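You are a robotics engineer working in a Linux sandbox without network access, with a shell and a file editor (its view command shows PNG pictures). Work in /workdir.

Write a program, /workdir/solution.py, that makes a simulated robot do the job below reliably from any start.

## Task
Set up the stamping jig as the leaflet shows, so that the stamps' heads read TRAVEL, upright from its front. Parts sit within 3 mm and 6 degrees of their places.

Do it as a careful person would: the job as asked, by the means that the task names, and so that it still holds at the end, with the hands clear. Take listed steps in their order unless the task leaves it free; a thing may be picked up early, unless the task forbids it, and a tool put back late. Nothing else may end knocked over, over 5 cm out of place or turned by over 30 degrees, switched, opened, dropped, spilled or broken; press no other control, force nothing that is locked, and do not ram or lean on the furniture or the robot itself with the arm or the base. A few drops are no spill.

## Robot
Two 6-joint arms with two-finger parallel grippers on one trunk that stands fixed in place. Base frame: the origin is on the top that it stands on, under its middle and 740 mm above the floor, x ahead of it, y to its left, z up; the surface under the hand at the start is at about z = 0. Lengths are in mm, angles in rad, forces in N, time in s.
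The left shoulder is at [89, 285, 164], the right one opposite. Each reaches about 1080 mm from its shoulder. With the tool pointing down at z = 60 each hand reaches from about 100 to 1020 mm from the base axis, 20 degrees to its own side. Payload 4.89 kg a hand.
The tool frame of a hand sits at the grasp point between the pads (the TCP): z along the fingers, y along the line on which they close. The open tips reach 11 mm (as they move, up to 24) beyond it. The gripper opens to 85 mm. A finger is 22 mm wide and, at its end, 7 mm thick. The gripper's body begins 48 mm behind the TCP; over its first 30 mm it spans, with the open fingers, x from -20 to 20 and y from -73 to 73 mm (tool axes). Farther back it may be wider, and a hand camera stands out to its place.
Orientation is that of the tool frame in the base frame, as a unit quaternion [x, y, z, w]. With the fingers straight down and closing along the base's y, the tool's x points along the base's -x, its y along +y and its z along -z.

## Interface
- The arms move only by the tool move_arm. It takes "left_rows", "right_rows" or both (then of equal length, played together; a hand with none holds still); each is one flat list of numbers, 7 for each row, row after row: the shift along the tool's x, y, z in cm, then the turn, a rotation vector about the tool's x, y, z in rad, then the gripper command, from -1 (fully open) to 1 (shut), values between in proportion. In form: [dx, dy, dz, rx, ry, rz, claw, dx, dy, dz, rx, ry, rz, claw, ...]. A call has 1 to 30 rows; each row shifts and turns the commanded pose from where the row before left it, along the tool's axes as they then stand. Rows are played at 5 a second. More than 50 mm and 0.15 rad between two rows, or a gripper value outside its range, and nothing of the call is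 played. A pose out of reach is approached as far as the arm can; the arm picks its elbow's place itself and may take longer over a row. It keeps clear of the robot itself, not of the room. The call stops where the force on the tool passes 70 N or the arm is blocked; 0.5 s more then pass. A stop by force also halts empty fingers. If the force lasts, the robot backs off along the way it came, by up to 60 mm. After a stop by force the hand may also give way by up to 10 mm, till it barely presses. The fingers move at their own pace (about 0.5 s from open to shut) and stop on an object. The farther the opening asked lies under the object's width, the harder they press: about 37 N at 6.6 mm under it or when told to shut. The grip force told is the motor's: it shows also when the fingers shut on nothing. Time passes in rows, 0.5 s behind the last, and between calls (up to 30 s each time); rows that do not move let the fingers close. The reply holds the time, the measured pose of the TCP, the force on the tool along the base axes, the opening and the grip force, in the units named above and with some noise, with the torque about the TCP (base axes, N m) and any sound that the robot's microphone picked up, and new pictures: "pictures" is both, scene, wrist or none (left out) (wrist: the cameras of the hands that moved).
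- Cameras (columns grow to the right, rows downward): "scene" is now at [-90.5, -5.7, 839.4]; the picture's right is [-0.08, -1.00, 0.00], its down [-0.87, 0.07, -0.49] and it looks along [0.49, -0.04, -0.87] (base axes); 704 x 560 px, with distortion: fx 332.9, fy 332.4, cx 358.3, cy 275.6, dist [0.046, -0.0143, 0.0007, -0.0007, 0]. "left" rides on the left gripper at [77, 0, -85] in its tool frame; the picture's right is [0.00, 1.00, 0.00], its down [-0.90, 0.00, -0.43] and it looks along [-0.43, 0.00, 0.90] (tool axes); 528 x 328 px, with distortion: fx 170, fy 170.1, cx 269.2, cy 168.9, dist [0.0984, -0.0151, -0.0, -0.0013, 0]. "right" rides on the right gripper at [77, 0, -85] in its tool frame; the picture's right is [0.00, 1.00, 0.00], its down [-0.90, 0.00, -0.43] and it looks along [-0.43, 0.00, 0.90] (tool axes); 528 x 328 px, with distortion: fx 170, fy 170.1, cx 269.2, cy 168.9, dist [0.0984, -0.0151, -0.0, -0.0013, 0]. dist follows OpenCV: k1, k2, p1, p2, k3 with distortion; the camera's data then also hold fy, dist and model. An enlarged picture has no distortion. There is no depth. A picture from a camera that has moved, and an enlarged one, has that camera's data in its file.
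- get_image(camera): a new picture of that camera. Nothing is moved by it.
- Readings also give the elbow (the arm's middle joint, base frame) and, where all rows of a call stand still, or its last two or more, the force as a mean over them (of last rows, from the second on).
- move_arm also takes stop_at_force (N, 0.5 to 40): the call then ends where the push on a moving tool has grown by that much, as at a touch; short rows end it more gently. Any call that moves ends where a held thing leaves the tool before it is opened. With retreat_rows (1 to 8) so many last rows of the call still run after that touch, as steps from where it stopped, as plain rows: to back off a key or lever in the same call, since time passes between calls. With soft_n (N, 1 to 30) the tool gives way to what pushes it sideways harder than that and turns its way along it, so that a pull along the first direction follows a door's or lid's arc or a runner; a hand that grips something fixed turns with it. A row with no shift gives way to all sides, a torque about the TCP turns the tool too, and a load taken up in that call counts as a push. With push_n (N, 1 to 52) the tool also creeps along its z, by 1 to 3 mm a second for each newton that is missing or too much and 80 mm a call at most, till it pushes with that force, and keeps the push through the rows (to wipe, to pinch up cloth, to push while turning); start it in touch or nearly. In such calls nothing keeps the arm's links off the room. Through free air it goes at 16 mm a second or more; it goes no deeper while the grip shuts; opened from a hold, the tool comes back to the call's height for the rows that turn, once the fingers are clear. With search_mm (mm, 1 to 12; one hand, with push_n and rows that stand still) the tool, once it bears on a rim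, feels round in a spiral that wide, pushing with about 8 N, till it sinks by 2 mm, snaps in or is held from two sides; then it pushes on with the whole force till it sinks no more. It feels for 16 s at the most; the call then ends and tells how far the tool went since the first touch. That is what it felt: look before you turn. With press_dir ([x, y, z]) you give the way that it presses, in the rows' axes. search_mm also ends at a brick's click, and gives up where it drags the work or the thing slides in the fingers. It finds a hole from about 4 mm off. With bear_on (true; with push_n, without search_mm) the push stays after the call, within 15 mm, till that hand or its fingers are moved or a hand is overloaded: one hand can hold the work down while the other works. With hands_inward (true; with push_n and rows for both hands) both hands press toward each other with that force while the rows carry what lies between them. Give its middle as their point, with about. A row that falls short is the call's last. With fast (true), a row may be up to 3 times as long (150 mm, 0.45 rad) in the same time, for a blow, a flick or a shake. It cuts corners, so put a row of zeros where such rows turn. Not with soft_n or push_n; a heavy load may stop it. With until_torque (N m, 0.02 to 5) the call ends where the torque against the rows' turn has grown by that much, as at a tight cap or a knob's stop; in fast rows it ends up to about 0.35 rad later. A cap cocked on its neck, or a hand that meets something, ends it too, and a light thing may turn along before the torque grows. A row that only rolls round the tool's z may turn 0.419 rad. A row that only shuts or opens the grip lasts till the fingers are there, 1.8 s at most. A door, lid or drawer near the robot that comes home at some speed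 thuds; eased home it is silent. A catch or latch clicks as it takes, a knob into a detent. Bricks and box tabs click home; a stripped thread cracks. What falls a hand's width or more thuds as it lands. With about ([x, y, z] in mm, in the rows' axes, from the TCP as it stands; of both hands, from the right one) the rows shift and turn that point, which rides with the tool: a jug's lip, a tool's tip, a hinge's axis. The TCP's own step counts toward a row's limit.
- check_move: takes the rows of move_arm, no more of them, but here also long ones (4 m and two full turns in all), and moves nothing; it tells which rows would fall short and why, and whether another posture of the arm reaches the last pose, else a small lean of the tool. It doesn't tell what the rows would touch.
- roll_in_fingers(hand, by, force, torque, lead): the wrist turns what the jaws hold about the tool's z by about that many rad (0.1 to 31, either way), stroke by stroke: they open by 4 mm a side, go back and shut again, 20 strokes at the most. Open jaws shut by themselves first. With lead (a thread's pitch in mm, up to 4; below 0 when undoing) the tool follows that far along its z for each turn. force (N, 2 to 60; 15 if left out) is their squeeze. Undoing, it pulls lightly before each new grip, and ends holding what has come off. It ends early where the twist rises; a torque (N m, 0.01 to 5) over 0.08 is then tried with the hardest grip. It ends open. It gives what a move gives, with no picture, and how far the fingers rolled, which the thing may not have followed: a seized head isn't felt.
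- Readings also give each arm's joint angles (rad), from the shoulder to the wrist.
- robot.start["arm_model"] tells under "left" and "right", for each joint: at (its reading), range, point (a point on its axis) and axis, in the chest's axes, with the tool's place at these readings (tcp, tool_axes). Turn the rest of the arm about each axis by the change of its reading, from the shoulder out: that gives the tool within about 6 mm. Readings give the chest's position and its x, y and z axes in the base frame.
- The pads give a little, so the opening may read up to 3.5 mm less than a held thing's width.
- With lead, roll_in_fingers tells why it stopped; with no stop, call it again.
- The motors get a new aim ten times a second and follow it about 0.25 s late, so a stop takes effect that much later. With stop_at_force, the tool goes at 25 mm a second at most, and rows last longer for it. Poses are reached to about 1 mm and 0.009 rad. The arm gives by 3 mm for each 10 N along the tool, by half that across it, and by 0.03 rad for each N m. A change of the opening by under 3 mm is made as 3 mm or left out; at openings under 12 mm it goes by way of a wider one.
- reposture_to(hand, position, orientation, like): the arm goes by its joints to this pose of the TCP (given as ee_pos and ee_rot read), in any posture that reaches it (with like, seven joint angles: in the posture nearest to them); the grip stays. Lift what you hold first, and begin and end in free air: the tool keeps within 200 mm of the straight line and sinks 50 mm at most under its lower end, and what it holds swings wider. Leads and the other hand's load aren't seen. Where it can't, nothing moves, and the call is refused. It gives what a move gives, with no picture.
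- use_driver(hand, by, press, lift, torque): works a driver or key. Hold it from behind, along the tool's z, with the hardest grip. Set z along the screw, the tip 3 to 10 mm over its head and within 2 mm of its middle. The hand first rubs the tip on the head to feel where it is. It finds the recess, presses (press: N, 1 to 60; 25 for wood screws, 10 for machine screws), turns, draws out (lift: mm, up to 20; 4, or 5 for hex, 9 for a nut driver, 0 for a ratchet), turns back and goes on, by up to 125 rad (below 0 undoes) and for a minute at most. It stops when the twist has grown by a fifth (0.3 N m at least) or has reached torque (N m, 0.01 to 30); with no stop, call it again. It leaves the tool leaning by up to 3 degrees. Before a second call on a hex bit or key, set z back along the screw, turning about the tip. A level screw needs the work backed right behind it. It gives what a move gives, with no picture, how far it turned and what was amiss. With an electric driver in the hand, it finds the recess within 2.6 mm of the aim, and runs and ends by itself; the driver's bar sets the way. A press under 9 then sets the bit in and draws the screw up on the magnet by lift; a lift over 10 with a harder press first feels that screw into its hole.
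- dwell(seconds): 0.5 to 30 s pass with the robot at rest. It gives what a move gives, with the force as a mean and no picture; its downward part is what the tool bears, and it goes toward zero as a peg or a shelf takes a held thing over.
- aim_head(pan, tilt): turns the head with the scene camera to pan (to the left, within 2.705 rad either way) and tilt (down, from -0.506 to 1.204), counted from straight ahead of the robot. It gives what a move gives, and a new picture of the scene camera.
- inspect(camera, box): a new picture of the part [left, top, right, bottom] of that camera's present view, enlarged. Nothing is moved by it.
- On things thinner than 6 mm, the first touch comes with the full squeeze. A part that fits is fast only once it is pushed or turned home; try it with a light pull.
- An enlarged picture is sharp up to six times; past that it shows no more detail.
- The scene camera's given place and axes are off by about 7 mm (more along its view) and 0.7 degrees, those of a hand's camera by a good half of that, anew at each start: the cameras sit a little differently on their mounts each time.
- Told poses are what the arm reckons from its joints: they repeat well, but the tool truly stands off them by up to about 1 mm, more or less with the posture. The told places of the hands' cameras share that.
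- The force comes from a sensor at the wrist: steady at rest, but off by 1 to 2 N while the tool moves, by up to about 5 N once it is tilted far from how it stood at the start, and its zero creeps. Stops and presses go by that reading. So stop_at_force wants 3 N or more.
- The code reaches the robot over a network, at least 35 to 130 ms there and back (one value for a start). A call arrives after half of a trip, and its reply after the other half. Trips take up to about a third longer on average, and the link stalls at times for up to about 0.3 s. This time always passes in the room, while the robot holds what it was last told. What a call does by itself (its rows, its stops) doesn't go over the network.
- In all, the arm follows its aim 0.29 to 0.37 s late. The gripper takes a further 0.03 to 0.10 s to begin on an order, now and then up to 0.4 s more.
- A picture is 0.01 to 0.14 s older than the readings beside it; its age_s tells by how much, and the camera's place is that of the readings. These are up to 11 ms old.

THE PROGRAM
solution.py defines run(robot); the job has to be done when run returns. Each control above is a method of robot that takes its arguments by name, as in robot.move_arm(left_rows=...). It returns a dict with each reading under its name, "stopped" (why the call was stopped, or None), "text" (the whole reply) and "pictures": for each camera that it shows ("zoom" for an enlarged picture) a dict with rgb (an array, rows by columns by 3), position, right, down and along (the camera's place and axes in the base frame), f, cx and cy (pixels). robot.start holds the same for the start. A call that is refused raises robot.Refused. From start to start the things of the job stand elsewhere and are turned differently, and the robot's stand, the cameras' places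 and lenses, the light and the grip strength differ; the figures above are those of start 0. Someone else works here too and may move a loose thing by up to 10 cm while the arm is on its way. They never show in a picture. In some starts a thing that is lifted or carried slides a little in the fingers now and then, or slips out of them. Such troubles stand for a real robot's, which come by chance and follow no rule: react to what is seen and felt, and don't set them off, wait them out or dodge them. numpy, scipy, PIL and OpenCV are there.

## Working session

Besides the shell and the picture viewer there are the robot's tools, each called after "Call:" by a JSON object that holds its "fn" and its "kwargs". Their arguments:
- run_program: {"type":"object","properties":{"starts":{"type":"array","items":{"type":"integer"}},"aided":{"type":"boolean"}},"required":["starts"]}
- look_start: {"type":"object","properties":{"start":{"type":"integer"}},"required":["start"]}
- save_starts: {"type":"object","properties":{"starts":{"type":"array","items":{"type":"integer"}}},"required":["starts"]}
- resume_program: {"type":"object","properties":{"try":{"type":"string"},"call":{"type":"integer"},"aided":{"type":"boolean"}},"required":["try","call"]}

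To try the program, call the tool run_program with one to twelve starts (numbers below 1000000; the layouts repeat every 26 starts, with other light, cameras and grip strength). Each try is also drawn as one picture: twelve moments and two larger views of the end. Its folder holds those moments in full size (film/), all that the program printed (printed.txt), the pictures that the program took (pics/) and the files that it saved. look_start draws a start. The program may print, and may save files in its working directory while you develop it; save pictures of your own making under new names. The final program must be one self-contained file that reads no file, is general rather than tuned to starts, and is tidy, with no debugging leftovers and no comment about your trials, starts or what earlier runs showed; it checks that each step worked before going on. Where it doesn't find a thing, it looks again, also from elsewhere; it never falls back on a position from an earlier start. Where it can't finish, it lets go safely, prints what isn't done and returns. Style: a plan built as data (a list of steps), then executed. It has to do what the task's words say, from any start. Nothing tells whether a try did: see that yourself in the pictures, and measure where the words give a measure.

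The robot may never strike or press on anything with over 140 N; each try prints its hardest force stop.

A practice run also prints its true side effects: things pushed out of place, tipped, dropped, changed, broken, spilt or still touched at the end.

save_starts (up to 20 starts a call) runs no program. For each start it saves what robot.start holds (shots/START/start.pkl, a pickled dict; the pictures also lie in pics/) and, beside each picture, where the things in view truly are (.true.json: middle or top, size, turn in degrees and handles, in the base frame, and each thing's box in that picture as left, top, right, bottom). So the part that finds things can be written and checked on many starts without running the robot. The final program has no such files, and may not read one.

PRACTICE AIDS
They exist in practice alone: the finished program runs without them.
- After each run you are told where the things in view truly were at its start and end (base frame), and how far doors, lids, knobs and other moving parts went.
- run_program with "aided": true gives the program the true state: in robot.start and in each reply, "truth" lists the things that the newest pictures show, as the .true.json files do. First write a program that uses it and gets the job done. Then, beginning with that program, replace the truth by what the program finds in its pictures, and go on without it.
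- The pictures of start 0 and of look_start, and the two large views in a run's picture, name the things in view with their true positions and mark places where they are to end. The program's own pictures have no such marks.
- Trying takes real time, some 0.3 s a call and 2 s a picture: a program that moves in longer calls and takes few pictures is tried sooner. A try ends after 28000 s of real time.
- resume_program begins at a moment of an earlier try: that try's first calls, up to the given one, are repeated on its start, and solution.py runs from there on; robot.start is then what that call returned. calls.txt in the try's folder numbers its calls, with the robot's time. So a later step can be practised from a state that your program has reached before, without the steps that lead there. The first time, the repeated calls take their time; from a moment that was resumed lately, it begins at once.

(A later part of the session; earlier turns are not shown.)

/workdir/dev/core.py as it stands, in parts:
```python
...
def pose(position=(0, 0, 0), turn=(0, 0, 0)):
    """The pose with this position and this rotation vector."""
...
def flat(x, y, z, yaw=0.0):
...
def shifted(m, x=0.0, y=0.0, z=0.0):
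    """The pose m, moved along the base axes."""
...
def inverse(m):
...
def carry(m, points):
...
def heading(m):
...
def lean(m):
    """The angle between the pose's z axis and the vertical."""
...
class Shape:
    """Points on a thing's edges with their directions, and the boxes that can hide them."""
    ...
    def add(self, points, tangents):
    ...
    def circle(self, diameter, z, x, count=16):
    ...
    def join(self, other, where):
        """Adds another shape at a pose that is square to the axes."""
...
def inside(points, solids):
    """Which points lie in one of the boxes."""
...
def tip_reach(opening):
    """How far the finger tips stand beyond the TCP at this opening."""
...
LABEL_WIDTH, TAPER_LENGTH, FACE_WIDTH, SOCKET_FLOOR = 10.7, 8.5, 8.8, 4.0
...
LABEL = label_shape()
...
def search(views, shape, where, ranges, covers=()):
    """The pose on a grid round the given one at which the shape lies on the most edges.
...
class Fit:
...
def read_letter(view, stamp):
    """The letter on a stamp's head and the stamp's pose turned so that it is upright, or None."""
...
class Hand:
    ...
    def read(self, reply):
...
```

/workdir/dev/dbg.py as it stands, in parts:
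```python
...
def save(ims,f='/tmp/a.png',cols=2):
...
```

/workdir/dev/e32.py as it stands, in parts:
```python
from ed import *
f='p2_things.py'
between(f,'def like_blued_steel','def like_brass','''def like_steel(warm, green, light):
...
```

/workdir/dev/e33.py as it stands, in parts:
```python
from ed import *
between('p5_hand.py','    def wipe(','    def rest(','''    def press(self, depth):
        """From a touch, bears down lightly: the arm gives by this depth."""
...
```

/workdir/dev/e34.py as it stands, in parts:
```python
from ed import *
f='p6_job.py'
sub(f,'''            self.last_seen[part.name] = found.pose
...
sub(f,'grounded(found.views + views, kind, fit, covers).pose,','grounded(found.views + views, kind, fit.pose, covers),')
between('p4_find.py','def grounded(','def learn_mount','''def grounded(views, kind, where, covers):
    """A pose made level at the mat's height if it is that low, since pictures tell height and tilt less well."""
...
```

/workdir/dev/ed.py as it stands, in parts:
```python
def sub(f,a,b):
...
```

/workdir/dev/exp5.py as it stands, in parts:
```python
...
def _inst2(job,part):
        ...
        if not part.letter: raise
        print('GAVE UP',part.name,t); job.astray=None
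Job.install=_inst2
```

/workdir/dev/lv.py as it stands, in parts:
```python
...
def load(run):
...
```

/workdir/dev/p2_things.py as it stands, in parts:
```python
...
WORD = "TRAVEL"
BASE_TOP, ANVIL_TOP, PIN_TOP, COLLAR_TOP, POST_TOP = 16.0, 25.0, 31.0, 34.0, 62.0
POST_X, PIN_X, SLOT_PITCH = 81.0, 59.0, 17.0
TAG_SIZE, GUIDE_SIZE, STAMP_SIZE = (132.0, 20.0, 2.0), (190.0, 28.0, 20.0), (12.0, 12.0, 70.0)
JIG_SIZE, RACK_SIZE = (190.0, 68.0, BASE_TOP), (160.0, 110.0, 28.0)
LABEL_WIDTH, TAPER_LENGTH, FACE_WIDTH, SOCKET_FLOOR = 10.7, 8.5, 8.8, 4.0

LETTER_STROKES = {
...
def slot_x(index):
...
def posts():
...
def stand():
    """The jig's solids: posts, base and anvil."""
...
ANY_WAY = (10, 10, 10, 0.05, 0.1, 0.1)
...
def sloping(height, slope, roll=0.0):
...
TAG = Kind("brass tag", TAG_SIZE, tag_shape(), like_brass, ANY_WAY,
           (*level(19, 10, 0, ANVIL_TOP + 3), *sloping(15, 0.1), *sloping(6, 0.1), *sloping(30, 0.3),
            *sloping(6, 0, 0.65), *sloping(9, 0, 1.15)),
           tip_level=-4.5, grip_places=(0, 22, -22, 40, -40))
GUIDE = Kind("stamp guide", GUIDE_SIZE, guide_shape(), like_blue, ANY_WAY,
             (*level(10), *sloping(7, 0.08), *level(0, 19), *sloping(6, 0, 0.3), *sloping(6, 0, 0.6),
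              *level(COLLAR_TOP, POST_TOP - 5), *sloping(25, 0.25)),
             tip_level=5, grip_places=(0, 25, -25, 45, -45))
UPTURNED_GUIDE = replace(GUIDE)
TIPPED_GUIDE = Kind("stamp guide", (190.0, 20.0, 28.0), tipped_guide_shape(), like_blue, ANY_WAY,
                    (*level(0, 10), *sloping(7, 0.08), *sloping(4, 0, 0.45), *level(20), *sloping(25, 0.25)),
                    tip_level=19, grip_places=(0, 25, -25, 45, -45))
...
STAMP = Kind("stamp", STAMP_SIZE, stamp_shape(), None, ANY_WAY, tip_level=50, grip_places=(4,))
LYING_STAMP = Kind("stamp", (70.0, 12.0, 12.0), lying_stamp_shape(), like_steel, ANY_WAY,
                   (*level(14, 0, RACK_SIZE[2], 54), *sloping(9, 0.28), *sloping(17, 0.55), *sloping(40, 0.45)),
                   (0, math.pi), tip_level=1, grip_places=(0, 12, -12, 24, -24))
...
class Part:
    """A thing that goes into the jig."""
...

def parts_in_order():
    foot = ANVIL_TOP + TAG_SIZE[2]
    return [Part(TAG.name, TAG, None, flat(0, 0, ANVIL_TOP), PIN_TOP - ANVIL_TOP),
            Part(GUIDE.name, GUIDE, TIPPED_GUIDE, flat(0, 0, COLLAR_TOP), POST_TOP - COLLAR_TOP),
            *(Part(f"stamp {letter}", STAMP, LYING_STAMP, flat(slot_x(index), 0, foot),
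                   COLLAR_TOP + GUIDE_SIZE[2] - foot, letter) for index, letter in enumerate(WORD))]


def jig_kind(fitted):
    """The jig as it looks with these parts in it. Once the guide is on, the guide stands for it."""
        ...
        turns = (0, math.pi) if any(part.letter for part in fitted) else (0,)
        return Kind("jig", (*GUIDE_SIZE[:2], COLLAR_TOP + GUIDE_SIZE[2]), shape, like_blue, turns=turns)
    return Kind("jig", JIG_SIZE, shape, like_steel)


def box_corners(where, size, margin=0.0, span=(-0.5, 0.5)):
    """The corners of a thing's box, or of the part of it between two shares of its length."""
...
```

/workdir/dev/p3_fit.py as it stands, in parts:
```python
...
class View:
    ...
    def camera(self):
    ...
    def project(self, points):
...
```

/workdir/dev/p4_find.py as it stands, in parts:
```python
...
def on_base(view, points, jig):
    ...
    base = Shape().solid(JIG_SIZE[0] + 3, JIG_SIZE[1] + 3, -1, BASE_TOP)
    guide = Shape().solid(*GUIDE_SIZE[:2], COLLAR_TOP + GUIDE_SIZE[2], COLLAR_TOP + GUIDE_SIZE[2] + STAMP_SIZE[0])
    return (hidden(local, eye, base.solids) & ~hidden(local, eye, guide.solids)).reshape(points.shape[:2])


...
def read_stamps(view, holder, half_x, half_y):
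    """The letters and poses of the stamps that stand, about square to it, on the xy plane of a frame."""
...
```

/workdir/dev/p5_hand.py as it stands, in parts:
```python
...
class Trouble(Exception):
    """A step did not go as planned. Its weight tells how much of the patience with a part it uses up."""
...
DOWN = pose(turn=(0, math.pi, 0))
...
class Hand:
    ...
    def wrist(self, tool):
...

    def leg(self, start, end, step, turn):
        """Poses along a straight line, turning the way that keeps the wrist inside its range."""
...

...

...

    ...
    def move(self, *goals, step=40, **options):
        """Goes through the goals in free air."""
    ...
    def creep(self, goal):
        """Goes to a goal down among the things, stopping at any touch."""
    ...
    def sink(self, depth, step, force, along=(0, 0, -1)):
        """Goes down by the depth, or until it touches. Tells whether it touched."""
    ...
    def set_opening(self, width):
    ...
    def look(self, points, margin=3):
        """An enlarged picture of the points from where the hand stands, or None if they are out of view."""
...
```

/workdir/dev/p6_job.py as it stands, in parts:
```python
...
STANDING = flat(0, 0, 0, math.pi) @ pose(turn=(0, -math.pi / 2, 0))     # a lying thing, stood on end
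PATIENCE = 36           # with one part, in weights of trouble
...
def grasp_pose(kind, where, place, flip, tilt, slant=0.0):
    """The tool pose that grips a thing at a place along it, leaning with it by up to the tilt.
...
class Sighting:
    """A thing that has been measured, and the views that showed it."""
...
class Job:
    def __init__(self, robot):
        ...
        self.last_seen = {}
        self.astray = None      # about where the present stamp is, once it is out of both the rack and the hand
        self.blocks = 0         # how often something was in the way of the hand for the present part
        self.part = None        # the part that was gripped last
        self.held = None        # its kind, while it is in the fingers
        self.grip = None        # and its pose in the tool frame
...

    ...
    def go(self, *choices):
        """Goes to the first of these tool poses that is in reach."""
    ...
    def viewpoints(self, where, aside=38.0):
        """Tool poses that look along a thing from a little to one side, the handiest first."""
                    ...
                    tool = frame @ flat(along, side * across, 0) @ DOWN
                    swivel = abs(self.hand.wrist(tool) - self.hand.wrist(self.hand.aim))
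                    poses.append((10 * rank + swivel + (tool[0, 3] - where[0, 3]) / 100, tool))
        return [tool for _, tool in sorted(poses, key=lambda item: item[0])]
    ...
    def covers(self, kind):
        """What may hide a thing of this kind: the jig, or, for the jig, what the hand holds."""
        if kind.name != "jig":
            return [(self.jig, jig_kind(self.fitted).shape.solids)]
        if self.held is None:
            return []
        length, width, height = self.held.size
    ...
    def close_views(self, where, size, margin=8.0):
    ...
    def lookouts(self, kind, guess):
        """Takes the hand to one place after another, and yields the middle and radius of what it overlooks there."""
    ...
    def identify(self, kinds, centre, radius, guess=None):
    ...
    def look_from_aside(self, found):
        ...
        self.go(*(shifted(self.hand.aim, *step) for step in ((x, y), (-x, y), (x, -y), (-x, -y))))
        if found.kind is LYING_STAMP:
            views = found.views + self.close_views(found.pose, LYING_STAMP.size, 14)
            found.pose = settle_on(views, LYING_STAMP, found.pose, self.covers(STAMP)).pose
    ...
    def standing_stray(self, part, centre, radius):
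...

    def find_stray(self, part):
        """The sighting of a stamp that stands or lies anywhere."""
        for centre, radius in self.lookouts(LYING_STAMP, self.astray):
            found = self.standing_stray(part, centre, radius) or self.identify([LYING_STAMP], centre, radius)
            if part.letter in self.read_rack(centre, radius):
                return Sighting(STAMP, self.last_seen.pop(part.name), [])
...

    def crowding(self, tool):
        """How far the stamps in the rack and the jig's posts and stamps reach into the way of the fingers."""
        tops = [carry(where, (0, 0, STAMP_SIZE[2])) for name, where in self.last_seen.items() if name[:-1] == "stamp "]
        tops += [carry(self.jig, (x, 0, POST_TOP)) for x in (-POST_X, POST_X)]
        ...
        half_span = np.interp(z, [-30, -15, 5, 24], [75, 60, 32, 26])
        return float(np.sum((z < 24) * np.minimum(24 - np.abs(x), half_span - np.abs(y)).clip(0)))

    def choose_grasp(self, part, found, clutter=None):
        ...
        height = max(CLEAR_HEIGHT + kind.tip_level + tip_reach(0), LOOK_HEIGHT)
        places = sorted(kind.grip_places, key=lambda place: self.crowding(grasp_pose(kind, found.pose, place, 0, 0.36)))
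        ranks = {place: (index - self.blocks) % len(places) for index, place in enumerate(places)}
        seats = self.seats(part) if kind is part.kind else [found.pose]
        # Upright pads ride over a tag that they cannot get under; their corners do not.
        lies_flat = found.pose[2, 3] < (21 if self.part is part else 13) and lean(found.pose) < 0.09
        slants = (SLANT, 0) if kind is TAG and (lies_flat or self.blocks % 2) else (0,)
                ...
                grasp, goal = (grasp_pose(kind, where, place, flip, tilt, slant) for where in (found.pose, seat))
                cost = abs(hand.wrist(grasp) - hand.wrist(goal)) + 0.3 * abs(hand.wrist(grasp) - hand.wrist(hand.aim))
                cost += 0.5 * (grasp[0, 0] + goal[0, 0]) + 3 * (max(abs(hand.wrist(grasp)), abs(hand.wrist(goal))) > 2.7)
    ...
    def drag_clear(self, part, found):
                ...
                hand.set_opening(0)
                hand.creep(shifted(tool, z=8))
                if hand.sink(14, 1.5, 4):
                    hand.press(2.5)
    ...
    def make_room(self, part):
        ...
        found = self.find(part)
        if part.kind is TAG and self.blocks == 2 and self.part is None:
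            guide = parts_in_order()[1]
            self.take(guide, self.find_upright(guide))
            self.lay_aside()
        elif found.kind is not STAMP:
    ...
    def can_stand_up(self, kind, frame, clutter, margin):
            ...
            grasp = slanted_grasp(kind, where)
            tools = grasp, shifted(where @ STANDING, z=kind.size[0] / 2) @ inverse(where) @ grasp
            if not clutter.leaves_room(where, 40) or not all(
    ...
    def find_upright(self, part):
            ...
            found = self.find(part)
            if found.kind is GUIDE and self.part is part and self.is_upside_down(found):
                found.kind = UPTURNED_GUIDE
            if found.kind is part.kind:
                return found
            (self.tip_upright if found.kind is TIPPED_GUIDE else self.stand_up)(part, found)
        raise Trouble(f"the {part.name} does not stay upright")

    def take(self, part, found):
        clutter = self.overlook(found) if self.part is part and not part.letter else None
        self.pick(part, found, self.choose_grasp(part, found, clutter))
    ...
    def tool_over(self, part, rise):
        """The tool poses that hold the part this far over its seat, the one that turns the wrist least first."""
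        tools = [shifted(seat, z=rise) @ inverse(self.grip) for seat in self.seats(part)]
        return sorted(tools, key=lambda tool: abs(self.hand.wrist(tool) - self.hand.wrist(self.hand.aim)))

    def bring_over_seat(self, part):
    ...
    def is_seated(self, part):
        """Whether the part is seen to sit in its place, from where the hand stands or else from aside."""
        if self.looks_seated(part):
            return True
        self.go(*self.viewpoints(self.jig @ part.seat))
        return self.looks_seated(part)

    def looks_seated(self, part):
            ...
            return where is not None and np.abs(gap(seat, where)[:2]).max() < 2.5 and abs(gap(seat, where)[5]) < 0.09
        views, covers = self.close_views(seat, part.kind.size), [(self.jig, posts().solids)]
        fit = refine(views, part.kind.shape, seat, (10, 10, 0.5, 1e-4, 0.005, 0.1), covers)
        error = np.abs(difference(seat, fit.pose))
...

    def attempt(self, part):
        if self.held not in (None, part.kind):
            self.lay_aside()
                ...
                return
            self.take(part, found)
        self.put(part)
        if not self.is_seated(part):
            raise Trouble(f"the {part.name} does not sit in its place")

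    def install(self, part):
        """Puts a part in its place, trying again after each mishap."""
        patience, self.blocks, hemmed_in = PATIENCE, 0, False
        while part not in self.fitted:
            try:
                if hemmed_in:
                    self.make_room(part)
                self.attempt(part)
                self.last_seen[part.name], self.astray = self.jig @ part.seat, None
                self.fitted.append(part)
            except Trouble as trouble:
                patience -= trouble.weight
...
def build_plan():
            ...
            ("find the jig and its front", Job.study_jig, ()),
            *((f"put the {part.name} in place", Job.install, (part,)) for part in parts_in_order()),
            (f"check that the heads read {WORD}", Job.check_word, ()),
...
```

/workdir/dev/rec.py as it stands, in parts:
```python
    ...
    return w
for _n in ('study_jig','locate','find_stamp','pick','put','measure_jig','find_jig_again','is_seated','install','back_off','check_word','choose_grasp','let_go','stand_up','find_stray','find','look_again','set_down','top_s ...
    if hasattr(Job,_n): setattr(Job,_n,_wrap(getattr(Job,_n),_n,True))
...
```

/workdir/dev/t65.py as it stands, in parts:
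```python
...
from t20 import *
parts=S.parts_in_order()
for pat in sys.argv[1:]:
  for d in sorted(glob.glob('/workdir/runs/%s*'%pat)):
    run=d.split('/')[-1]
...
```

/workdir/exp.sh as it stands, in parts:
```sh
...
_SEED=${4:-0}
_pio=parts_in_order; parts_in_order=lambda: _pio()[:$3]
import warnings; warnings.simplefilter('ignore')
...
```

```bash
cd /workdir/dev; python3 - <<'E'
from ed import sub
f='p2_things.py'
sub(f,'''            *sloping(6, 0, 0.65), *sloping(9, 0, 1.15)),
           tip_level=-4.5, grip_places=(0, 22, -22, 40, -40))''','''            *sloping(4, 0, 0.45), *sloping(7, 0, 0.85), *sloping(9, 0, 1.2), *sloping(10, 0, 1.47)),
           tip_level=-4.5, grip_places=(0, 22, -22, 40, -40, 52, -52))''')
sub(f,'''def parts_in_order():
    foot = ANVIL_TOP + TAG_SIZE[2]
    return [Part(TAG.name, TAG, None, flat(0, 0, ANVIL_TOP), PIN_TOP - ANVIL_TOP),
            Part(GUIDE.name, GUIDE, TIPPED_GUIDE, flat(0, 0, COLLAR_TOP), POST_TOP - COLLAR_TOP),
            *(Part(f"stamp {letter}", STAMP, LYING_STAMP, flat(slot_x(index), 0, foot),
                   COLLAR_TOP + GUIDE_SIZE[2] - foot, letter) for index, letter in enumerate(WORD))]
''','''# In the leaflet's order.
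PARTS = [Part(TAG.name, TAG, None, flat(0, 0, ANVIL_TOP), PIN_TOP - ANVIL_TOP),
         Part(GUIDE.name, GUIDE, TIPPED_GUIDE, flat(0, 0, COLLAR_TOP), POST_TOP - COLLAR_TOP),
         *(Part(f"stamp {letter}", STAMP, LYING_STAMP, flat(slot_x(index), 0, TAG_TOP), GUIDE_TOP - TAG_TOP, letter)
           for index, letter in enumerate(WORD))]
''')
sub(f,'''JIG_SIZE, RACK_SIZE = (190.0, 68.0, BASE_TOP), (160.0, 110.0, 28.0)
''','''JIG_SIZE, RACK_SIZE = (190.0, 68.0, BASE_TOP), (160.0, 110.0, 28.0)
TAG_TOP, GUIDE_TOP = ANVIL_TOP + TAG_SIZE[2], COLLAR_TOP + GUIDE_SIZE[2]
''')
sub(f,'''(*GUIDE_SIZE[:2], COLLAR_TOP + GUIDE_SIZE[2]), shape''','''(*GUIDE_SIZE[:2], GUIDE_TOP), shape''')
sub('p4_find.py','''COLLAR_TOP + GUIDE_SIZE[2], COLLAR_TOP + GUIDE_SIZE[2] + STAMP_SIZE[0])''','''GUIDE_TOP, GUIDE_TOP + STAMP_SIZE[0])''')
sub('p5_hand.py','''    def leg(self, start, end, step, turn):''','''    def swivel(self, tool):
        """How far the wrist has to turn to get to a tool pose."""
        return abs(self.wrist(tool) - self.wrist(self.aim))

    def leg(self, start, end, step, turn):''')
f='p6_job.py'
sub(f,'''                    swivel = abs(self.hand.wrist(tool) - self.hand.wrist(self.hand.aim))
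                    poses.append((10 * rank + swivel + (tool''','''                    poses.append((10 * rank + self.hand.swivel(tool) + (tool''')
sub(f,'''0.3 * abs(hand.wrist(grasp) - hand.wrist(hand.aim))''','''0.3 * hand.swivel(grasp)''')
sub(f,'''        tools = [shifted(seat, z=rise) @ inverse(self.grip) for seat in self.seats(part)]
        return sorted(tools, key=lambda tool: abs(self.hand.wrist(tool) - self.hand.wrist(self.hand.aim)))
''','''        return sorted((shifted(seat, z=rise) @ inverse(self.grip) for seat in self.seats(part)), key=self.hand.swivel)
''')
sub(f,'''        self.part = None        # the part that was gripped last
''','''        self.handled = set()    # the parts that have been gripped
        self.part = None        # the last of them
''')
sub(f,'''(21 if self.part is part else 13)''','''(21 if part in self.handled else 13)''')
sub(f,'''        self.astray = None
        hand.move(shifted(hand.aim, z=30''','''        self.handled.add(part)
        self.astray = None
        hand.move(shifted(hand.aim, z=30''')
sub(f,'''self.blocks == 2 and self.part is None:
            guide = parts_in_order()[1]
            self.take(guide, self.find_upright(guide))
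''','''self.blocks == 2 and not self.handled:
            self.take(PARTS[1], self.find_upright(PARTS[1]))
''')
sub(f,'''            if found.kind is GUIDE and self.part is part and self.is_upside_down(found):
                found.kind = UPTURNED_GUIDE
            if found.kind is part.kind:
                return found
            (self.tip_upright if found.kind is TIPPED_GUIDE else self.stand_up)(part, found)
''','''            if found.kind is GUIDE and part in self.handled and self.is_upside_down(found):
                found.kind = UPTURNED_GUIDE
            if found.kind is TAG and abs(found.pose[2, 1]) > 0.5:
                self.drag_clear(part, found)
            elif found.kind is TIPPED_GUIDE:
                self.tip_upright(part, found)
            elif found.kind is not part.kind:
                self.stand_up(part, found)
            else:
                return found
''')
sub(f,'''if self.part is part and not part.letter else None''','''if part in self.handled and not part.letter else None''')
sub(f,'''for part in parts_in_order()),''','''for part in PARTS),''')
sub(f,'''                hand.creep(shifted(tool, z=8))
                if hand.sink(14, 1.5, 4):''','''                hand.creep(shifted(tool, z=22))
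                if hand.sink(28, 1.5, 4):''')
# covers
sub(f,'''        if kind.name != "jig":
            return [(self.jig, jig_kind(self.fitted).shape.solids)]
        if self.held is None:
''','''        return self.held_cover() if kind.name == "jig" else [(self.jig, jig_kind(self.fitted).shape.solids)]

    def held_cover(self):
        if self.held is None:
''')
sub(f,'''[(self.jig, posts().solids)]
''','''[(self.jig, posts().solids), *self.held_cover()]
''')
# crowding
sub(f,'''    def crowding(self, tool):
        """How far the stamps in the rack and the jig's posts and stamps reach into the way of the fingers."""
''','''    def crowding(self, tool, width):
        """How far the stamps in the rack and the jig reach into the way of fingers that are to grip this width."""
        tips = [(x, side * (width / 2 + y), tip_reach(width) - 6) for x in (-11, 0, 11) for y in (2, 9) for side in (1, -1)]
        in_jig = inside(carry(inverse(self.jig) @ tool, tips), stand().solids)
''')
sub(f,'''        return float(np.sum((z < 24) * np.minimum(24 - np.abs(x), half_span - np.abs(y)).clip(0)))
''','''        return float(np.sum((z < 24) * np.minimum(24 - np.abs(x), half_span - np.abs(y)).clip(0)) + 10 * in_jig.sum())
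''')
sub(f,'''        places = sorted(kind.grip_places, key=lambda place: self.crowding(grasp_pose(kind, found.pose, place, 0, 0.36)))
''','''        places = sorted(kind.grip_places,
                        key=lambda place: self.crowding(grasp_pose(kind, found.pose, place, 0, 0.36), kind.size[1]))
''')
# seat checks
sub(f,'''        """Whether the part is seen to sit in its place, from where the hand stands or else from aside."""
        if self.looks_seated(part):
            return True
        self.go(*self.viewpoints(self.jig @ part.seat))
        return self.looks_seated(part)
''','''        """Whether the part is seen in its place, from where the hand stands or else from aside. The tag is also felt."""
        if not self.looks_seated(part):
            self.go(*self.viewpoints(self.jig @ part.seat, 60 if self.held else 38))
            if not self.looks_seated(part):
                return False
        return part.kind is not TAG or self.held is not None or self.press_tag_home()

    def press_tag_home(self):
        """Presses both ends of the tag down with the shut finger tips. Tells whether they rest on the anvil."""
        hand, home, heights = self.hand, TAG_TOP + tip_reach(0), []
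        hand.set_opening(0)
        for x in (16 - PIN_X, PIN_X - 16):
            self.go(*sorted((self.jig @ flat(x, 0, home + 12, flip) @ DOWN for flip in (0, math.pi)), key=hand.swivel))
            hand.sink(18, 1.0, 10)
            heights.append(hand.tool[2, 3] - home)
        self.back_off()
        return np.abs(heights).max() < 2
''')
sub(f,'''    def attempt(self, part):
''','''    def attempt(self, part, after_mishap):
''')
sub(f,'''            self.take(part, found)
        self.put(part)
''','''            self.take(part, found)
        if after_mishap and part.kind is GUIDE and not self.is_seated(self.fitted[-1]):
            raise Trouble(f"the {self.fitted.pop().name} has left its place")
        self.put(part)
''')
sub(f,'''    def install(self, part):
        """Puts a part in its place, trying again after each mishap."""
        patience, self.blocks, hemmed_in = PATIENCE, 0, False
        while part not in self.fitted:
            try:
                if hemmed_in:
                    self.make_room(part)
                self.attempt(part)
                self.last_seen[part.name], self.astray = self.jig @ part.seat, None
                self.fitted.append(part)
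''','''    def install(self, wanted):
        """Puts a part in its place, trying again after each mishap. An earlier part that has come off goes back first."""
        patience, hemmed_in = PATIENCE, False
        while wanted not in self.fitted:
            part = PARTS[len(self.fitted)]
            try:
                if hemmed_in:
                    self.make_room(part)
                self.attempt(part, after_mishap=patience < PATIENCE)
                self.last_seen[part.name], self.astray = self.jig @ part.seat, None
                self.blocks, hemmed_in = 0, False
                self.fitted.append(part)
''')
# propped stamp
sub(f,'''    def find_stray(self, part):
        """The sighting of a stamp that stands or lies anywhere."""
        for centre, radius in self.lookouts(LYING_STAMP, self.astray):
            found = self.standing_stray(part, centre, radius) or self.identify([LYING_STAMP], centre, radius)
''','''    def propped_stray(self, part):
        """The sighting of a stamp that has its foot beside the guide and leans towards it, or None."""
        for flip, (tilt, height) in itertools.product((0, math.pi), ((0.3, 83), (0.35, 68), (0.6, 60), (0.85, 49))):
            head = self.jig @ flat(0, 0, 0, flip) @ pose((0, 18, height), (tilt, 0, 0))
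            holder, view = head @ flat(0, 0, -STAMP_SIZE[2]), self.hand.look(box_corners(head, (170, 40, 0)))
            where = read_stamps(view, holder, 85, 20).get(part.letter) if view else None
            if where is not None:
                x, y = carry(inverse(holder), where[:3, 3])[:2]
                rough = holder @ flat(x, y - 6, STAMP_SIZE[2] / 2, math.pi / 2) @ inverse(flat(0, 0, 0, 0)) @ STANDING
                views, shape, covers = self.close_views(rough, LYING_STAMP.size, 14), LYING_STAMP.shape, self.covers(STAMP)
                fit = refine(views, shape, search(views, shape, rough, {2: 8, 4: 0.2, 5: 0.1}, covers), ANY_WAY, covers)
                if fit.score > GOOD_FIT:
                    return Sighting(LYING_STAMP, fit.pose, views)
        return None

    def find_stray(self, part):
        """The sighting of a stamp that stands, leans or lies anywhere."""
        for centre, radius in self.lookouts(LYING_STAMP, self.astray):
            found = (self.standing_stray(part, centre, radius) or self.propped_stray(part)
                     or self.identify([LYING_STAMP], centre, radius))
''')
sub(f,''' @ inverse(flat(0, 0, 0, 0)) @ STANDING''',''' @ STANDING''')
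sub(f,'''        if found.kind is LYING_STAMP:
            views = found.views''','''        if found.kind is LYING_STAMP and lean(found.pose) < 0.7:
            views = found.views''')
sub('rec.py',"'lay_aside','standing_stray')","'lay_aside','standing_stray','propped_stray','press_tag_home')")
E
cd ..; sed -i 's/_pio=parts_in_order; parts_in_order=lambda: _pio()\[:$3\]/PARTS=PARTS[:$3]/' exp.sh; sed -i "s/print('GAVE UP',part.name,t); job.astray=None/print('GAVE UP',part.name,t); job.astray=None; job.give_up(); PARTS.remove(part); job.blocks=0/" dev/exp5.py; sed -i 's/S.parts_in_order()/S.PARTS/' dev/t65.py; ./build.sh dev; python3 - <<'E'
import sys; sys.path.insert(0,'dev')
from t20 import *
print(np.round(S.flat(0,0,0,math.pi/2)@S.STANDING,2))
print(np.round(S.pose((0,18,60),(0.6,0,0)),2))
E
grep -n "learn_mount\|measure_jig" runs/048_start4/trace.txt | head -3; sed -n 376,400p runs/048_start4/trace.txt | cut -c1-120 | grep -n standing
```

```text
[[-0.  1.  0.  0.]
 [-0. -0.  1.  0.]
 [ 1.  0.  0.  0.]
 [ 0.  0.  0.  1.]]
[[ 1.    0.    0.    0.  ]
 [ 0.    0.83 -0.56 18.  ]
 [ 0.    0.56  0.83 60.  ]
 [ 0.    0.    0.    1.  ]]
21:  46.8   learn_mount  -> Fit[259.4 79.8 0.0 | 89.9 -0.0 -0.0] s=0.95 n=1461 [ 1.1239e+00  4.3490e+00  2.1738e+00 -1.3000e-03 -6.5000e-03  4.6000e-03]
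140: 237.5     > measure_jig ()
143: 237.5     measure_jig  -> True 
9: 663.2       > standing_stray (stamp T, (290, 240), 230)
10: 663.2         standing_stamp (v139, 80) -> None 
11: 663.2         standing_stamp (v140, 80) -> None 
12: 663.2         standing_stamp (v141, 80) -> None 
13: 663.2         standing_stamp (v142, 80) -> None 
14: 663.2         standing_stamp (v143, 80) -> None 
15: 663.2         standing_stamp (v144, 80) -> None 
16: 663.2         standing_stamp (v145, 80) -> None 
17: 663.2         standing_stamp (v146, 80) -> None 
18: 663.2         standing_stamp (v147, 80) -> None 
```

```bash
cd /workdir; cat > dev/t66.py <<'E'
import sys; sys.path.insert(0,'/workdir/dev')
from t20 import *
import itertools
L=load('048_start4'); jig=P(259.4,79.8,0,-90.1)
cov=[(jig,S.jig_kind(S.PARTS[:2]).shape.solids)]
for i in (121,122,123,124,125,133,134,144,141):
  v=view(L,i)
  for flip,(tilt,height) in itertools.product((0,math.pi),((0.3, 83), (0.35, 68), (0.6, 60), (0.85, 49))):
    head=jig@S.flat(0,0,0,flip)@S.pose((0,18,height),(tilt,0,0)); holder=head@S.flat(0,0,-70)
    where=S.read_stamps(v,holder,85,20).get('T')
    if where is None: continue
    x,y=S.carry(S.inverse(holder),where[:3,3])[:2]
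    rough=holder@S.flat(x,y-6,35,math.pi/2)@S.STANDING
    f=S.refine([v],S.LYING_STAMP.shape,S.search([v],S.LYING_STAMP.shape,rough,{2:8,4:0.2,5:0.1},cov),S.ANY_WAY,cov)
    print(i,round(flip),tilt,fm(rough),fm(f.pose),round(f.score,2),f.count,np.round(S.carry(f.pose,(0,0,6))))
E
python3 dev/t66.py
```

```text
121 3 0.35 [220.5 96.8 38.4 | -0.1 -69.9 -0.0] [221.6 96.9 36.0 | 15.1 -69.9 -14.2] 0.16 146 [216.  97.  38.]
121 3 0.6 [214.6 97.8 36.0 | -0.1 -55.6 -0.0] [220.9 97.1 32.7 | 9.8 -67.3 -9.0] 0.15 146 [215.  97.  35.]
123 3 0.35 [220.5 96.9 38.4 | -0.1 -69.9 -0.0] [220.1 96.4 37.1 | 10.8 -68.1 -10.3] 0.16 146 [215.  96.  39.]
123 3 0.6 [229.1 98.9 26.1 | -0.1 -55.6 -0.0] [237.7 100.0 21.4 | 12.2 -67.3 -10.8] 0.19 118 [232. 100.  24.]
125 3 0.35 [220.6 96.8 38.3 | -0.1 -69.9 -0.0] [223.1 97.5 33.7 | 14.4 -71.1 -14.1] 0.16 146 [217.  98.  36.]
125 3 0.6 [228.6 98.7 26.4 | -0.1 -55.6 -0.0] [228.8 99.5 25.7 | 5.2 -55.5 -4.3] 0.22 144 [224. 100.  29.]
133 3 0.6 [214.4 98.1 36.1 | -0.1 -55.6 -0.0] [217.7 97.1 32.3 | -14.2 -62.2 11.6] 0.16 95 [212.  97.  35.]
134 3 0.6 [214.2 98.1 36.2 | -0.1 -55.6 -0.0] [216.9 98.1 33.3 | -17.4 -60.8 14.5] 0.16 90 [212.  98.  36.]
```

```bash
cd /workdir; grep -n "^def " dev/dbg.py; sed -n 20,57p dev/p3_fit.py | grep -n "def "; cat >> dev/t66.py <<'E'
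ims=[]
def draw(v,shape,where,col):
    im=v.raw.copy()
    for p in v.project(S.carry(where,shape.points)): cv2.circle(im,(int(round(p[0])),int(round(p[1]))),1,col,-1)
    return im
g=S.flat(227,111,32,math.radians(-5))@S.pose(turn=(0,-math.radians(55),0))@S.flat(0,0,-6)
for i in (121,123,133,134):
    v=view(L,i); f=S.refine([v],S.LYING_STAMP.shape,S.search([v],S.LYING_STAMP.shape,g,{1:8,2:8,4:0.1,5:0.1},cov),S.ANY_WAY,cov); print(i,fm(f.pose),f.score,np.round(v.camera[:3,3]))
    ims.append(draw(v,S.LYING_STAMP.shape,g,(255,0,0)))
save(ims,cols=2)
E
python3 dev/t66.py | tail -4
```

```text
4:def overlay(S,view,shape,where,covers=(),k=2):
13:def save(ims,f='/tmp/a.png',cols=2):
6:    def __init__(self, picture, hand):
16:    def camera(self):
19:    def project(self, points):
23:    def sees(self, points, margin=4):
30:    def plane(self, frame, half_x, half_y, step):
121 [234.2 114.2 26.4 | -8.5 -56.5 4.0] 0.5140845070422535 [173.  52. 253.]
123 [234.2 114.2 26.1 | -7.4 -56.6 2.9] 0.4507042253521127 [173.  52. 253.]
133 [234.2 115.6 26.6 | -14.9 -55.1 8.8] 0.31690140845070425 [173.  52. 253.]
134 [234.1 114.7 25.5 | -8.6 -55.7 4.2] 0.2785714285714286 [173.  52. 253.]
```

View /tmp/a.png

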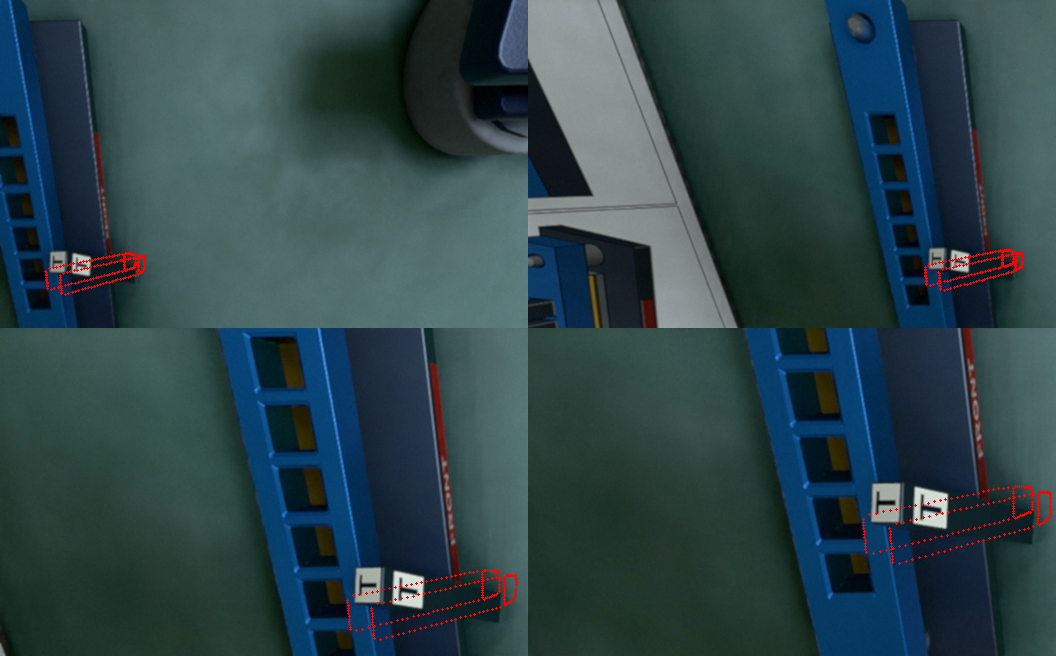

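```bash
cd /workdir; sed -n 20,57p dev/p3_fit.py; grep -H "standing_stamp (v[0-9]*, 80) -> \[" runs/*/trace.txt | sed 's/runs\///; s/\/trace.txt: *[0-9.]* */ /' | awk '{print $1}' | uniq -c | tr '\n' ' '
```

```text
class View:
    """An enlarged picture of a hand camera, with the tool as it stood then."""

    def __init__(self, picture, hand):
        self.hand = hand
        self.told = camera_pose(picture)
        self.tool = self.told @ inverse(hand.mount)
        self.solids = gripper_solids(hand.opening)
        self.focal = picture["f"]
        self.centre = np.array([picture["cx"], picture["cy"]])
        self.image = cv2.GaussianBlur(picture["rgb"].astype(np.float32), (0, 0), 0.7)

    @property
    def camera(self):
        return self.told @ self.hand.mount_error

    def project(self, points):
        local = carry(inverse(self.camera), points)
        return local[..., :2] / np.maximum(local[..., 2:], 1.0) * self.focal + self.centre

    def sees(self, points, margin=4):
        """Which points are inside the picture and not behind the gripper."""
        pixels = self.project(points)
        inside = ((pixels > margin) & (pixels < np.array(self.image.shape[1::-1]) - 1 - margin)).all(1)
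        to_tool = inverse(self.tool)
        return inside & ~hidden(carry(to_tool, points), carry(to_tool, self.camera[:3, 3]), self.solids)

    def plane(self, frame, half_x, half_y, step):
        """The xy plane of a frame as a picture (x along the columns, y along the rows), and where it is seen."""
        points = grid(frame, half_x, half_y, step)
        return sample(self.image, self.project(points)), self.sees(points.reshape(-1, 3), 1).reshape(points.shape[:2])


# ---------------------------------------------------------------- fitting a shape to pictures

class Edges:
      1 026_start23       4 027_start20       6 027_start24       1 031_start1       3 031_start7       3 033_start1       3 033_start10       1 033_start7       2 043_start35       1 043_start37       2 044_start38       1 044_start47       2 045_start53       3 045_start62       1 046_start1       2 048_start12      11 048_start2      21 048_start4       4 048_start5       2 048_start8 
```

```bash
cd /workdir; cat > dev/t67.py <<'E'
import sys,glob,re; sys.path.insert(0,'/workdir/dev')
from t20 import *
from core import *
import itertools
HEAD=flat(0,0,-STAMP_SIZE[2])
def heads_in(view, letter):
    square = LABEL_WIDTH / 2 * np.array([(-1, 1, 0), (1, 1, 0), (1, -1, 0), (-1, -1, 0)], float)
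    lens = np.array([[view.focal, 0, view.centre[0]], [0, view.focal, view.centre[1]], [0, 0, 1]])
    grey, poses = view.image.min(2), []
    for level in (40, 55, 75, 100, 130, 165, 205):
        for outline in cv2.findContours(np.uint8(grey > level), cv2.RETR_LIST, cv2.CHAIN_APPROX_SIMPLE)[0]:
            hull = cv2.convexHull(outline)
            corners = cv2.approxPolyDP(hull, 0.06 * cv2.arcLength(hull, True), True)
            if len(corners) != 4 or cv2.contourArea(hull) < 100:
                continue
            for turn, shift in zip(*cv2.solvePnPGeneric(square, np.float64(corners), lens, None, flags=cv2.SOLVEPNP_IPPE_SQUARE)[1:3]):
                head = view.camera @ pose(shift.ravel(), turn.ravel())
                if not -120 < head[2,3] < 150: continue
                fit = refine([view], Shape().join(LABEL,HEAD), head, (5, 5, 30, 0.3, 0.3, 0.2), reaches=(1.5, 1.2, 1, 0.8, 0.6, 0.6))
                reading = read_letter(view, fit.pose @ HEAD) if fit.score > 0.6 else None
                if reading and reading[0] == letter: poses.append(reading[1]@inverse(HEAD))
    return poses
if __name__=='__main__':
  L=load('048_start4')
  for i in (121,123,125,133,134):
    t=time.time(); H=heads_in(view(L,i),'T'); print(i,round(time.time()-t,2),[(np.round(h[:3,3]).astype(int).tolist(),np.round(h[:3,2],1).tolist()) for h in H][:8])
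E
python3 dev/t67.py
```

```text
121 0.44 [([231, 101, 58], [-0.7, -0.3, 0.7]), ([231, 101, 58], [0.2, -0.1, 1.0]), ([243, 98, 60], [0.4, -0.4, 0.8]), ([243, 98, 60], [-0.9, 0.1, 0.5]), ([233, 102, 53], [0.1, -0.2, 1.0]), ([233, 102, 53], [-0.7, -0.3, 0.7]), ([242, 97, 63], [0.4, -0.4, 0.8]), ([242, 98, 63], [-0.9, 0.1, 0.4])]
123 0.42 [([231, 101, 58], [-0.7, -0.3, 0.7]), ([231, 101, 58], [0.2, -0.1, 1.0]), ([241, 97, 65], [-0.9, 0.1, 0.4]), ([241, 97, 65], [0.4, -0.4, 0.8]), ([233, 102, 53], [-0.7, -0.3, 0.7]), ([233, 102, 52], [0.1, -0.2, 1.0]), ([245, 100, 55], [0.4, -0.3, 0.9]), ([245, 100, 54], [-0.9, 0.0, 0.5])]
125 0.39 [([231, 100, 59], [-0.7, -0.3, 0.7]), ([231, 100, 59], [0.2, -0.1, 1.0]), ([240, 96, 70], [0.4, -0.4, 0.8]), ([240, 96, 69], [-0.9, 0.1, 0.5]), ([232, 101, 55], [-0.7, -0.3, 0.7]), ([232, 101, 55], [0.1, -0.1, 1.0]), ([247, 101, 51], [0.3, -0.4, 0.9]), ([247, 101, 50], [-0.8, 0.0, 0.6])]
133 0.47 [([233, 102, 52], [-0.7, -0.3, 0.7]), ([233, 102, 52], [0.2, -0.1, 1.0]), ([242, 98, 60], [0.3, -0.4, 0.9]), ([242, 99, 60], [-0.8, 0.0, 0.6]), ([233, 102, 52], [-0.7, -0.3, 0.7]), ([233, 102, 53], [0.2, -0.1, 1.0]), ([244, 99, 59], [0.4, -0.3, 0.8]), ([244, 99, 57], [-0.9, 0.0, 0.4])]
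134 0.49 [([233, 102, 52], [-0.7, -0.3, 0.7]), ([233, 102, 51], [0.2, -0.1, 1.0]), ([241, 98, 63], [0.3, -0.4, 0.9]), ([241, 98, 63], [-0.8, 0.1, 0.5]), ([234, 103, 50], [-0.7, -0.3, 0.7]), ([234, 103, 50], [0.2, -0.1, 1.0]), ([242, 98, 61], [0.3, -0.4, 0.9]), ([242, 99, 60], [-0.8, 0.0, 0.6])]
```

```bash
cd /workdir; cat > dev/t68.py <<'E'
import sys,glob,re; sys.path.insert(0,'/workdir/dev')
from t67 import *
from multiprocessing import Pool
SH=Shape().join(STAMP.shape,HEAD)
def under(views,heads,covers):
    best=Fit(np.eye(4),0,0)
    for head in heads:
        for start,bonus in ((flat(*head[:3,3],heading(head)),0.05),(head,0)):
            if not bonus: start=search(views,SH,start,{3:0.15,4:0.15},covers)
            fit=refine(views,SH,start,(10,10,10,0.03,0.03,0.1) if bonus else (10,10,10,0.1,0.1,0.1),covers)
            fit.score+=bonus
            if fit.score>best.score and fit.count>50: best=fit
    return replace(best,pose=best.pose@HEAD)
def one(d):
    run=d.split('/')[-1]; out=[]
    try: T=open(d+'/trace.txt').read().split('\n')
    except: return out
    L=None; letter=None; neg=0; npos=0; fitted=[]
    for i,l in enumerate(T):
        m=re.search(r'learn_mount.*Fit\[(\S+) (\S+) \S+ \| (\S+)',l)
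        if m: jig=P(float(m[1]),float(m[2]),0,float(m[3]))
        m=re.search(r'> standing_stray \(stamp (.)',l)
        if m: letter=m[1]
        m=re.search(r'standing_stamp \(v(\d+), 80\) -> (.*)',l)
        if not m: continue
        pos=m[2].startswith('[')
        if pos:
            npos+=1
            if npos>4: continue
        else:
            neg+=1
            if neg>12: continue
        L=L or load(run); v=view(L,int(m[1])); t=time.time(); H=heads_in(v,letter)
        cov=[(jig,jig_kind(PARTS[:2]).shape.solids)]
        if pos:
            r=re.search(r'refine \(\(v(\d+)\)\) -> Fit(.*)',T[i+1]); V=[view(L,int(r[1]))] if r else [v]
        else: V=[v]
        if pos or H:
            f=under(V,H,cov)
            out.append('%s %s v%s %d %s | new %s s=%.2f n=%d %.1fs'%(run,letter,m[1],len(H),r[2] if pos and r else '-',fm(f.pose),f.score,f.count,time.time()-t))
    return out
if __name__=='__main__':
    with Pool(8) as p:
        for o in p.imap(one,sorted(sum((glob.glob('/workdir/runs/%s*'%a) for a in sys.argv[1:]),[]))):
            for l in o: print(l.replace('_start','_'))
E
nproc; OMP_NUM_THREADS=1 python3 dev/t68.py 031 033 043 044 045 048 | sed 's/\.[0-9]\([] ]\)/\1/g' | cut -c1-130
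```

```text
2
031_1 T v157 2 [130 152 -3 | 177 0 0] s=0.82 n=197  | new [130 152 -4 | 177 0 0] s=0.87 n=197 1.4s
031_7 T v242 8 [130 -137 -1 | -1 0 0] s=0.86 n=197  | new [131 -137 -4 | -0 0 0] s=0.95 n=197 1.4s
031_7 R v350 6 [133 43 -2 | 0 -0 0] s=0.94 n=185  | new [133 43 -2 | 0 -0 0] s=0.99 n=185 1.9s
031_7 A v468 8 [129 -72 1 | 89 0 -0] s=0.94 n=189  | new [130 -73 -1 | 90 -0 0] s=0.99 n=189 3.5s
033_1 T v148 4 [304 53 -3 | -131 -0 0] s=0.89 n=197  | new [304 53 -5 | -131 -0 0] s=0.96 n=197 0.7s
033_1 R v211 8 [131 153 -2 | 176 -0 0] s=0.89 n=188  | new [131 153 -2 | 176 -0 0] s=0.94 n=188 2.7s
033_1 A v341 8 [132 214 -1 | -0 0 0] s=0.94 n=191  | new [132 214 -1 | -0 0 0] s=0.99 n=191 2.8s
033_10 T v231 6 [130 92 -1 | 178 -0 -0] s=0.90 n=189  | new [130 92 -1 | 178 -0 -0] s=0.95 n=189 2.0s
033_10 R v266 10 [197 160 -0 | -92 -0 -0] s=0.96 n=161  | new [198 160 -3 | -92 -0 -0] s=0.91 n=161 3.4s
033_10 A v310 8 [128 154 -3 | 179 -0 0] s=0.95 n=188  | new [128 154 -3 | 179 -0 0] s=1.01 n=188 3.2s
033_7 T v153 9 [225 158 -3 | -178 -0 0] s=0.91 n=188  | new [225 158 -3 | -178 -0 0] s=0.97 n=188 2.5s
043_35 R v64 8 - | new [295 37 -2 | -125 -0 0] s=0.78 n=180 2.8s
043_35 R v65 4 - | new [294 34 3 | -124 -0 0] s=0.82 n=178 3.8s
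043_35 R v66 6 [294 36 -0 | -125 -0 0] s=0.90 n=184  | new [294 36 -0 | -125 -0 0] s=0.96 n=183 3.8s
043_35 E v87 4 [293 209 0 | -93 -1 0] s=0.76 n=188  | new [293 208 -0 | -93 -2 0] s=0.85 n=188 0.5s
043_37 R v54 6 [289 269 2 | 178 -0 0] s=0.75 n=191  | new [295 269 3 | 178 3 0] s=0.89 n=191 8.8s
044_38 T v59 4 [291 194 1 | -90 0 0] s=0.68 n=189  | new [292 197 0 | -90 2 0] s=0.80 n=188 2.5s
044_38 T v64 3 [291 194 1 | -90 0 0] s=0.70 n=189  | new [292 197 -0 | -90 2 0] s=0.85 n=188 2.4s
044_47 T v49 4 [342 189 1 | -89 -1 0] s=0.82 n=189  | new [342 189 1 | -89 -1 0] s=0.89 n=189 10.9s
045_53 A v69 8 [334 281 1 | 0 -1 0] s=0.81 n=188  | new [335 282 0 | -0 -2 0] s=0.93 n=188 6.9s
045_53 A v114 6 [131 215 -1 | -91 -0 -0] s=0.94 n=158  | new [131 215 -1 | -91 -0 -0] s=1.00 n=158 1.0s
045_62 T v58 4 [343 141 0 | -92 -0 0] s=0.82 n=188  | new [344 138 -1 | -93 -1 0] s=0.87 n=188 8.7s
045_62 R v68 8 [349 220 2 | 177 0 -0] s=0.84 n=188  | new [351 221 2 | 177 2 -1] s=0.92 n=188 9.4s
045_62 A v78 8 [286 186 1 | -2 -0 -0] s=0.74 n=189  | new [289 187 1 | -2 -2 0] s=0.88 n=188 4.5s
048_12 T v171 6 - | new [393 80 1 | -113 45 43] s=0.52 n=163 8.0s
048_12 T v172 7 - | new [334 34 -25 | -146 -17 21] s=0.45 n=172 1.7s
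048_12 T v173 10 - | new [337 36 -24 | -146 -12 22] s=0.80 n=54 2.3s
048_12 T v184 7 - | new [125 144 -38 | -165 -1 0] s=0.58 n=191 2.0s
048_12 T v186 8 - | new [128 142 -45 | -167 0 0] s=0.61 n=191 7.6s
048_12 T v197 10 [130 156 -2 | -0 -0 0] s=1.00 n=185  | new [131 156 -2 | -0 -0 -0] s=1.05 n=185 2.1s
048_12 A v268 6 [131 219 -1 | -179 0 0] s=0.93 n=189  | new [131 219 -1 | -179 0 0] s=0.98 n=189 0.9s
048_2 T v110 8 [207 68 -2 | -90 0 -0] s=0.93 n=189  | new [207 68 -2 | -91 0 -0] s=0.99 n=189 5.5s
048_2 T v120 10 [260 70 27 | -91 1 -0] s=0.85 n=137  | new [260 69 27 | -92 1 -0] s=0.94 n=136 2.1s
048_2 T v132 10 [260 70 27 | -91 1 -0] s=0.88 n=136  | new [260 70 27 | -92 1 -0] s=0.95 n=134 2.2s
048_2 T v144 10 [259 70 28 | -91 1 -0] s=0.90 n=137  | new [259 70 28 | -92 1 -0] s=0.97 n=137 2.1s
048_4 T v121 18 - | new [282 111 -4 | -100 17 40] s=0.86 n=87 5.5s
048_4 T v123 18 - | new [279 116 -16 | -98 17 35] s=0.93 n=86 4.2s
048_4 T v139 16 - | new [209 122 2 | -95 21 -29] s=0.82 n=183 3.6s
048_4 T v142 14 - | new [209 120 -6 | -99 22 -32] s=0.75 n=114 2.6s
048_4 T v145 8 - | new [589 -149 -165 | -128 -30 39] s=0.59 n=200 2.3s
048_4 T v177 22 [243 97 -2 | -95 0 2] s=0.57 n=115  | new [291 112 9 | -95 20 57] s=0.88 n=98 2.6s
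048_4 T v206 10 [236 90 2 | -91 0 -4] s=0.62 n=149  | new [209 126 -0 | -96 19 -29] s=0.82 n=177 0.7s
048_4 T v216 21 [242 97 -3 | -95 0 1] s=0.52 n=122  | new [291 113 7 | -95 20 57] s=0.92 n=98 1.5s
048_4 T v325 2 [242 95 -10 | -88 -1 1] s=0.56 n=114  | new [209 123 0 | -95 21 -29] s=0.89 n=193 0.6s
048_5 T v136 6 [289 190 -0 | -90 -1 0] s=0.85 n=188  | new [289 190 -0 | -90 -1 0] s=0.92 n=188 10.8s
048_5 T v142 9 - | new [198 136 -34 | -1 0 -0] s=0.60 n=191 3.5s
048_5 T v144 9 - | new [199 136 -22 | -3 -0 -0] s=0.65 n=191 4.2s
048_5 T v154 8 - | new [119 116 -44 | 176 -7 21] s=0.51 n=201 1.4s
048_5 T v156 8 - | new [127 113 -52 | 179 -2 20] s=0.58 n=191 4.0s
048_5 T v167 8 - | new [222 215 16 | -173 63 8] s=0.65 n=108 1.3s
048_5 T v193 6 [130 154 -0 | 0 0 -0] s=0.97 n=159  | new [130 154 -0 | 0 0 -0] s=1.02 n=160 0.8s
048_5 T v226 8 [130 156 -2 | -88 -0 -0] s=0.97 n=188  | new [130 156 -3 | -88 -0 -0] s=1.03 n=188 1.4s
048_5 A v289 10 [162 43 -3 | 102 0 0] s=0.94 n=188  | new [162 43 -3 | 102 0 0] s=1.01 n=188 0.7s
048_8 T v123 8 - | new [193 9 -22 | 135 0 1] s=0.63 n=191 1.3s
048_8 T v124 8 - | new [196 13 -26 | 139 -0 -2] s=0.67 n=191 2.2s
048_8 T v136 8 - | new [126 132 -36 | -176 0 -0] s=0.64 n=191 2.4s
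048_8 T v138 8 - | new [123 131 -33 | 176 0 -0] s=0.59 n=200 2.9s
048_8 T v150 8 [129 157 -3 | -0 0 -0] s=0.98 n=185  | new [129 157 -3 | -0 0 -0] s=1.01 n=185 1.2s
048_8 A v167 8 - | new [314 113 27 | -28 -53 35] s=0.72 n=163 1.9s
048_8 A v168 8 - | new [224 118 12 | 9 19 22] s=0.80 n=101 3.1s
048_8 A v169 8 - | new [227 120 9 | 8 18 22] s=0.66 n=119 3.5s
048_8 A v212 6 [130 158 -1 | -1 -0 -0] s=0.89 n=188  | new [130 158 -2 | -0 -0 -0] s=0.95 n=189 1.1s
```

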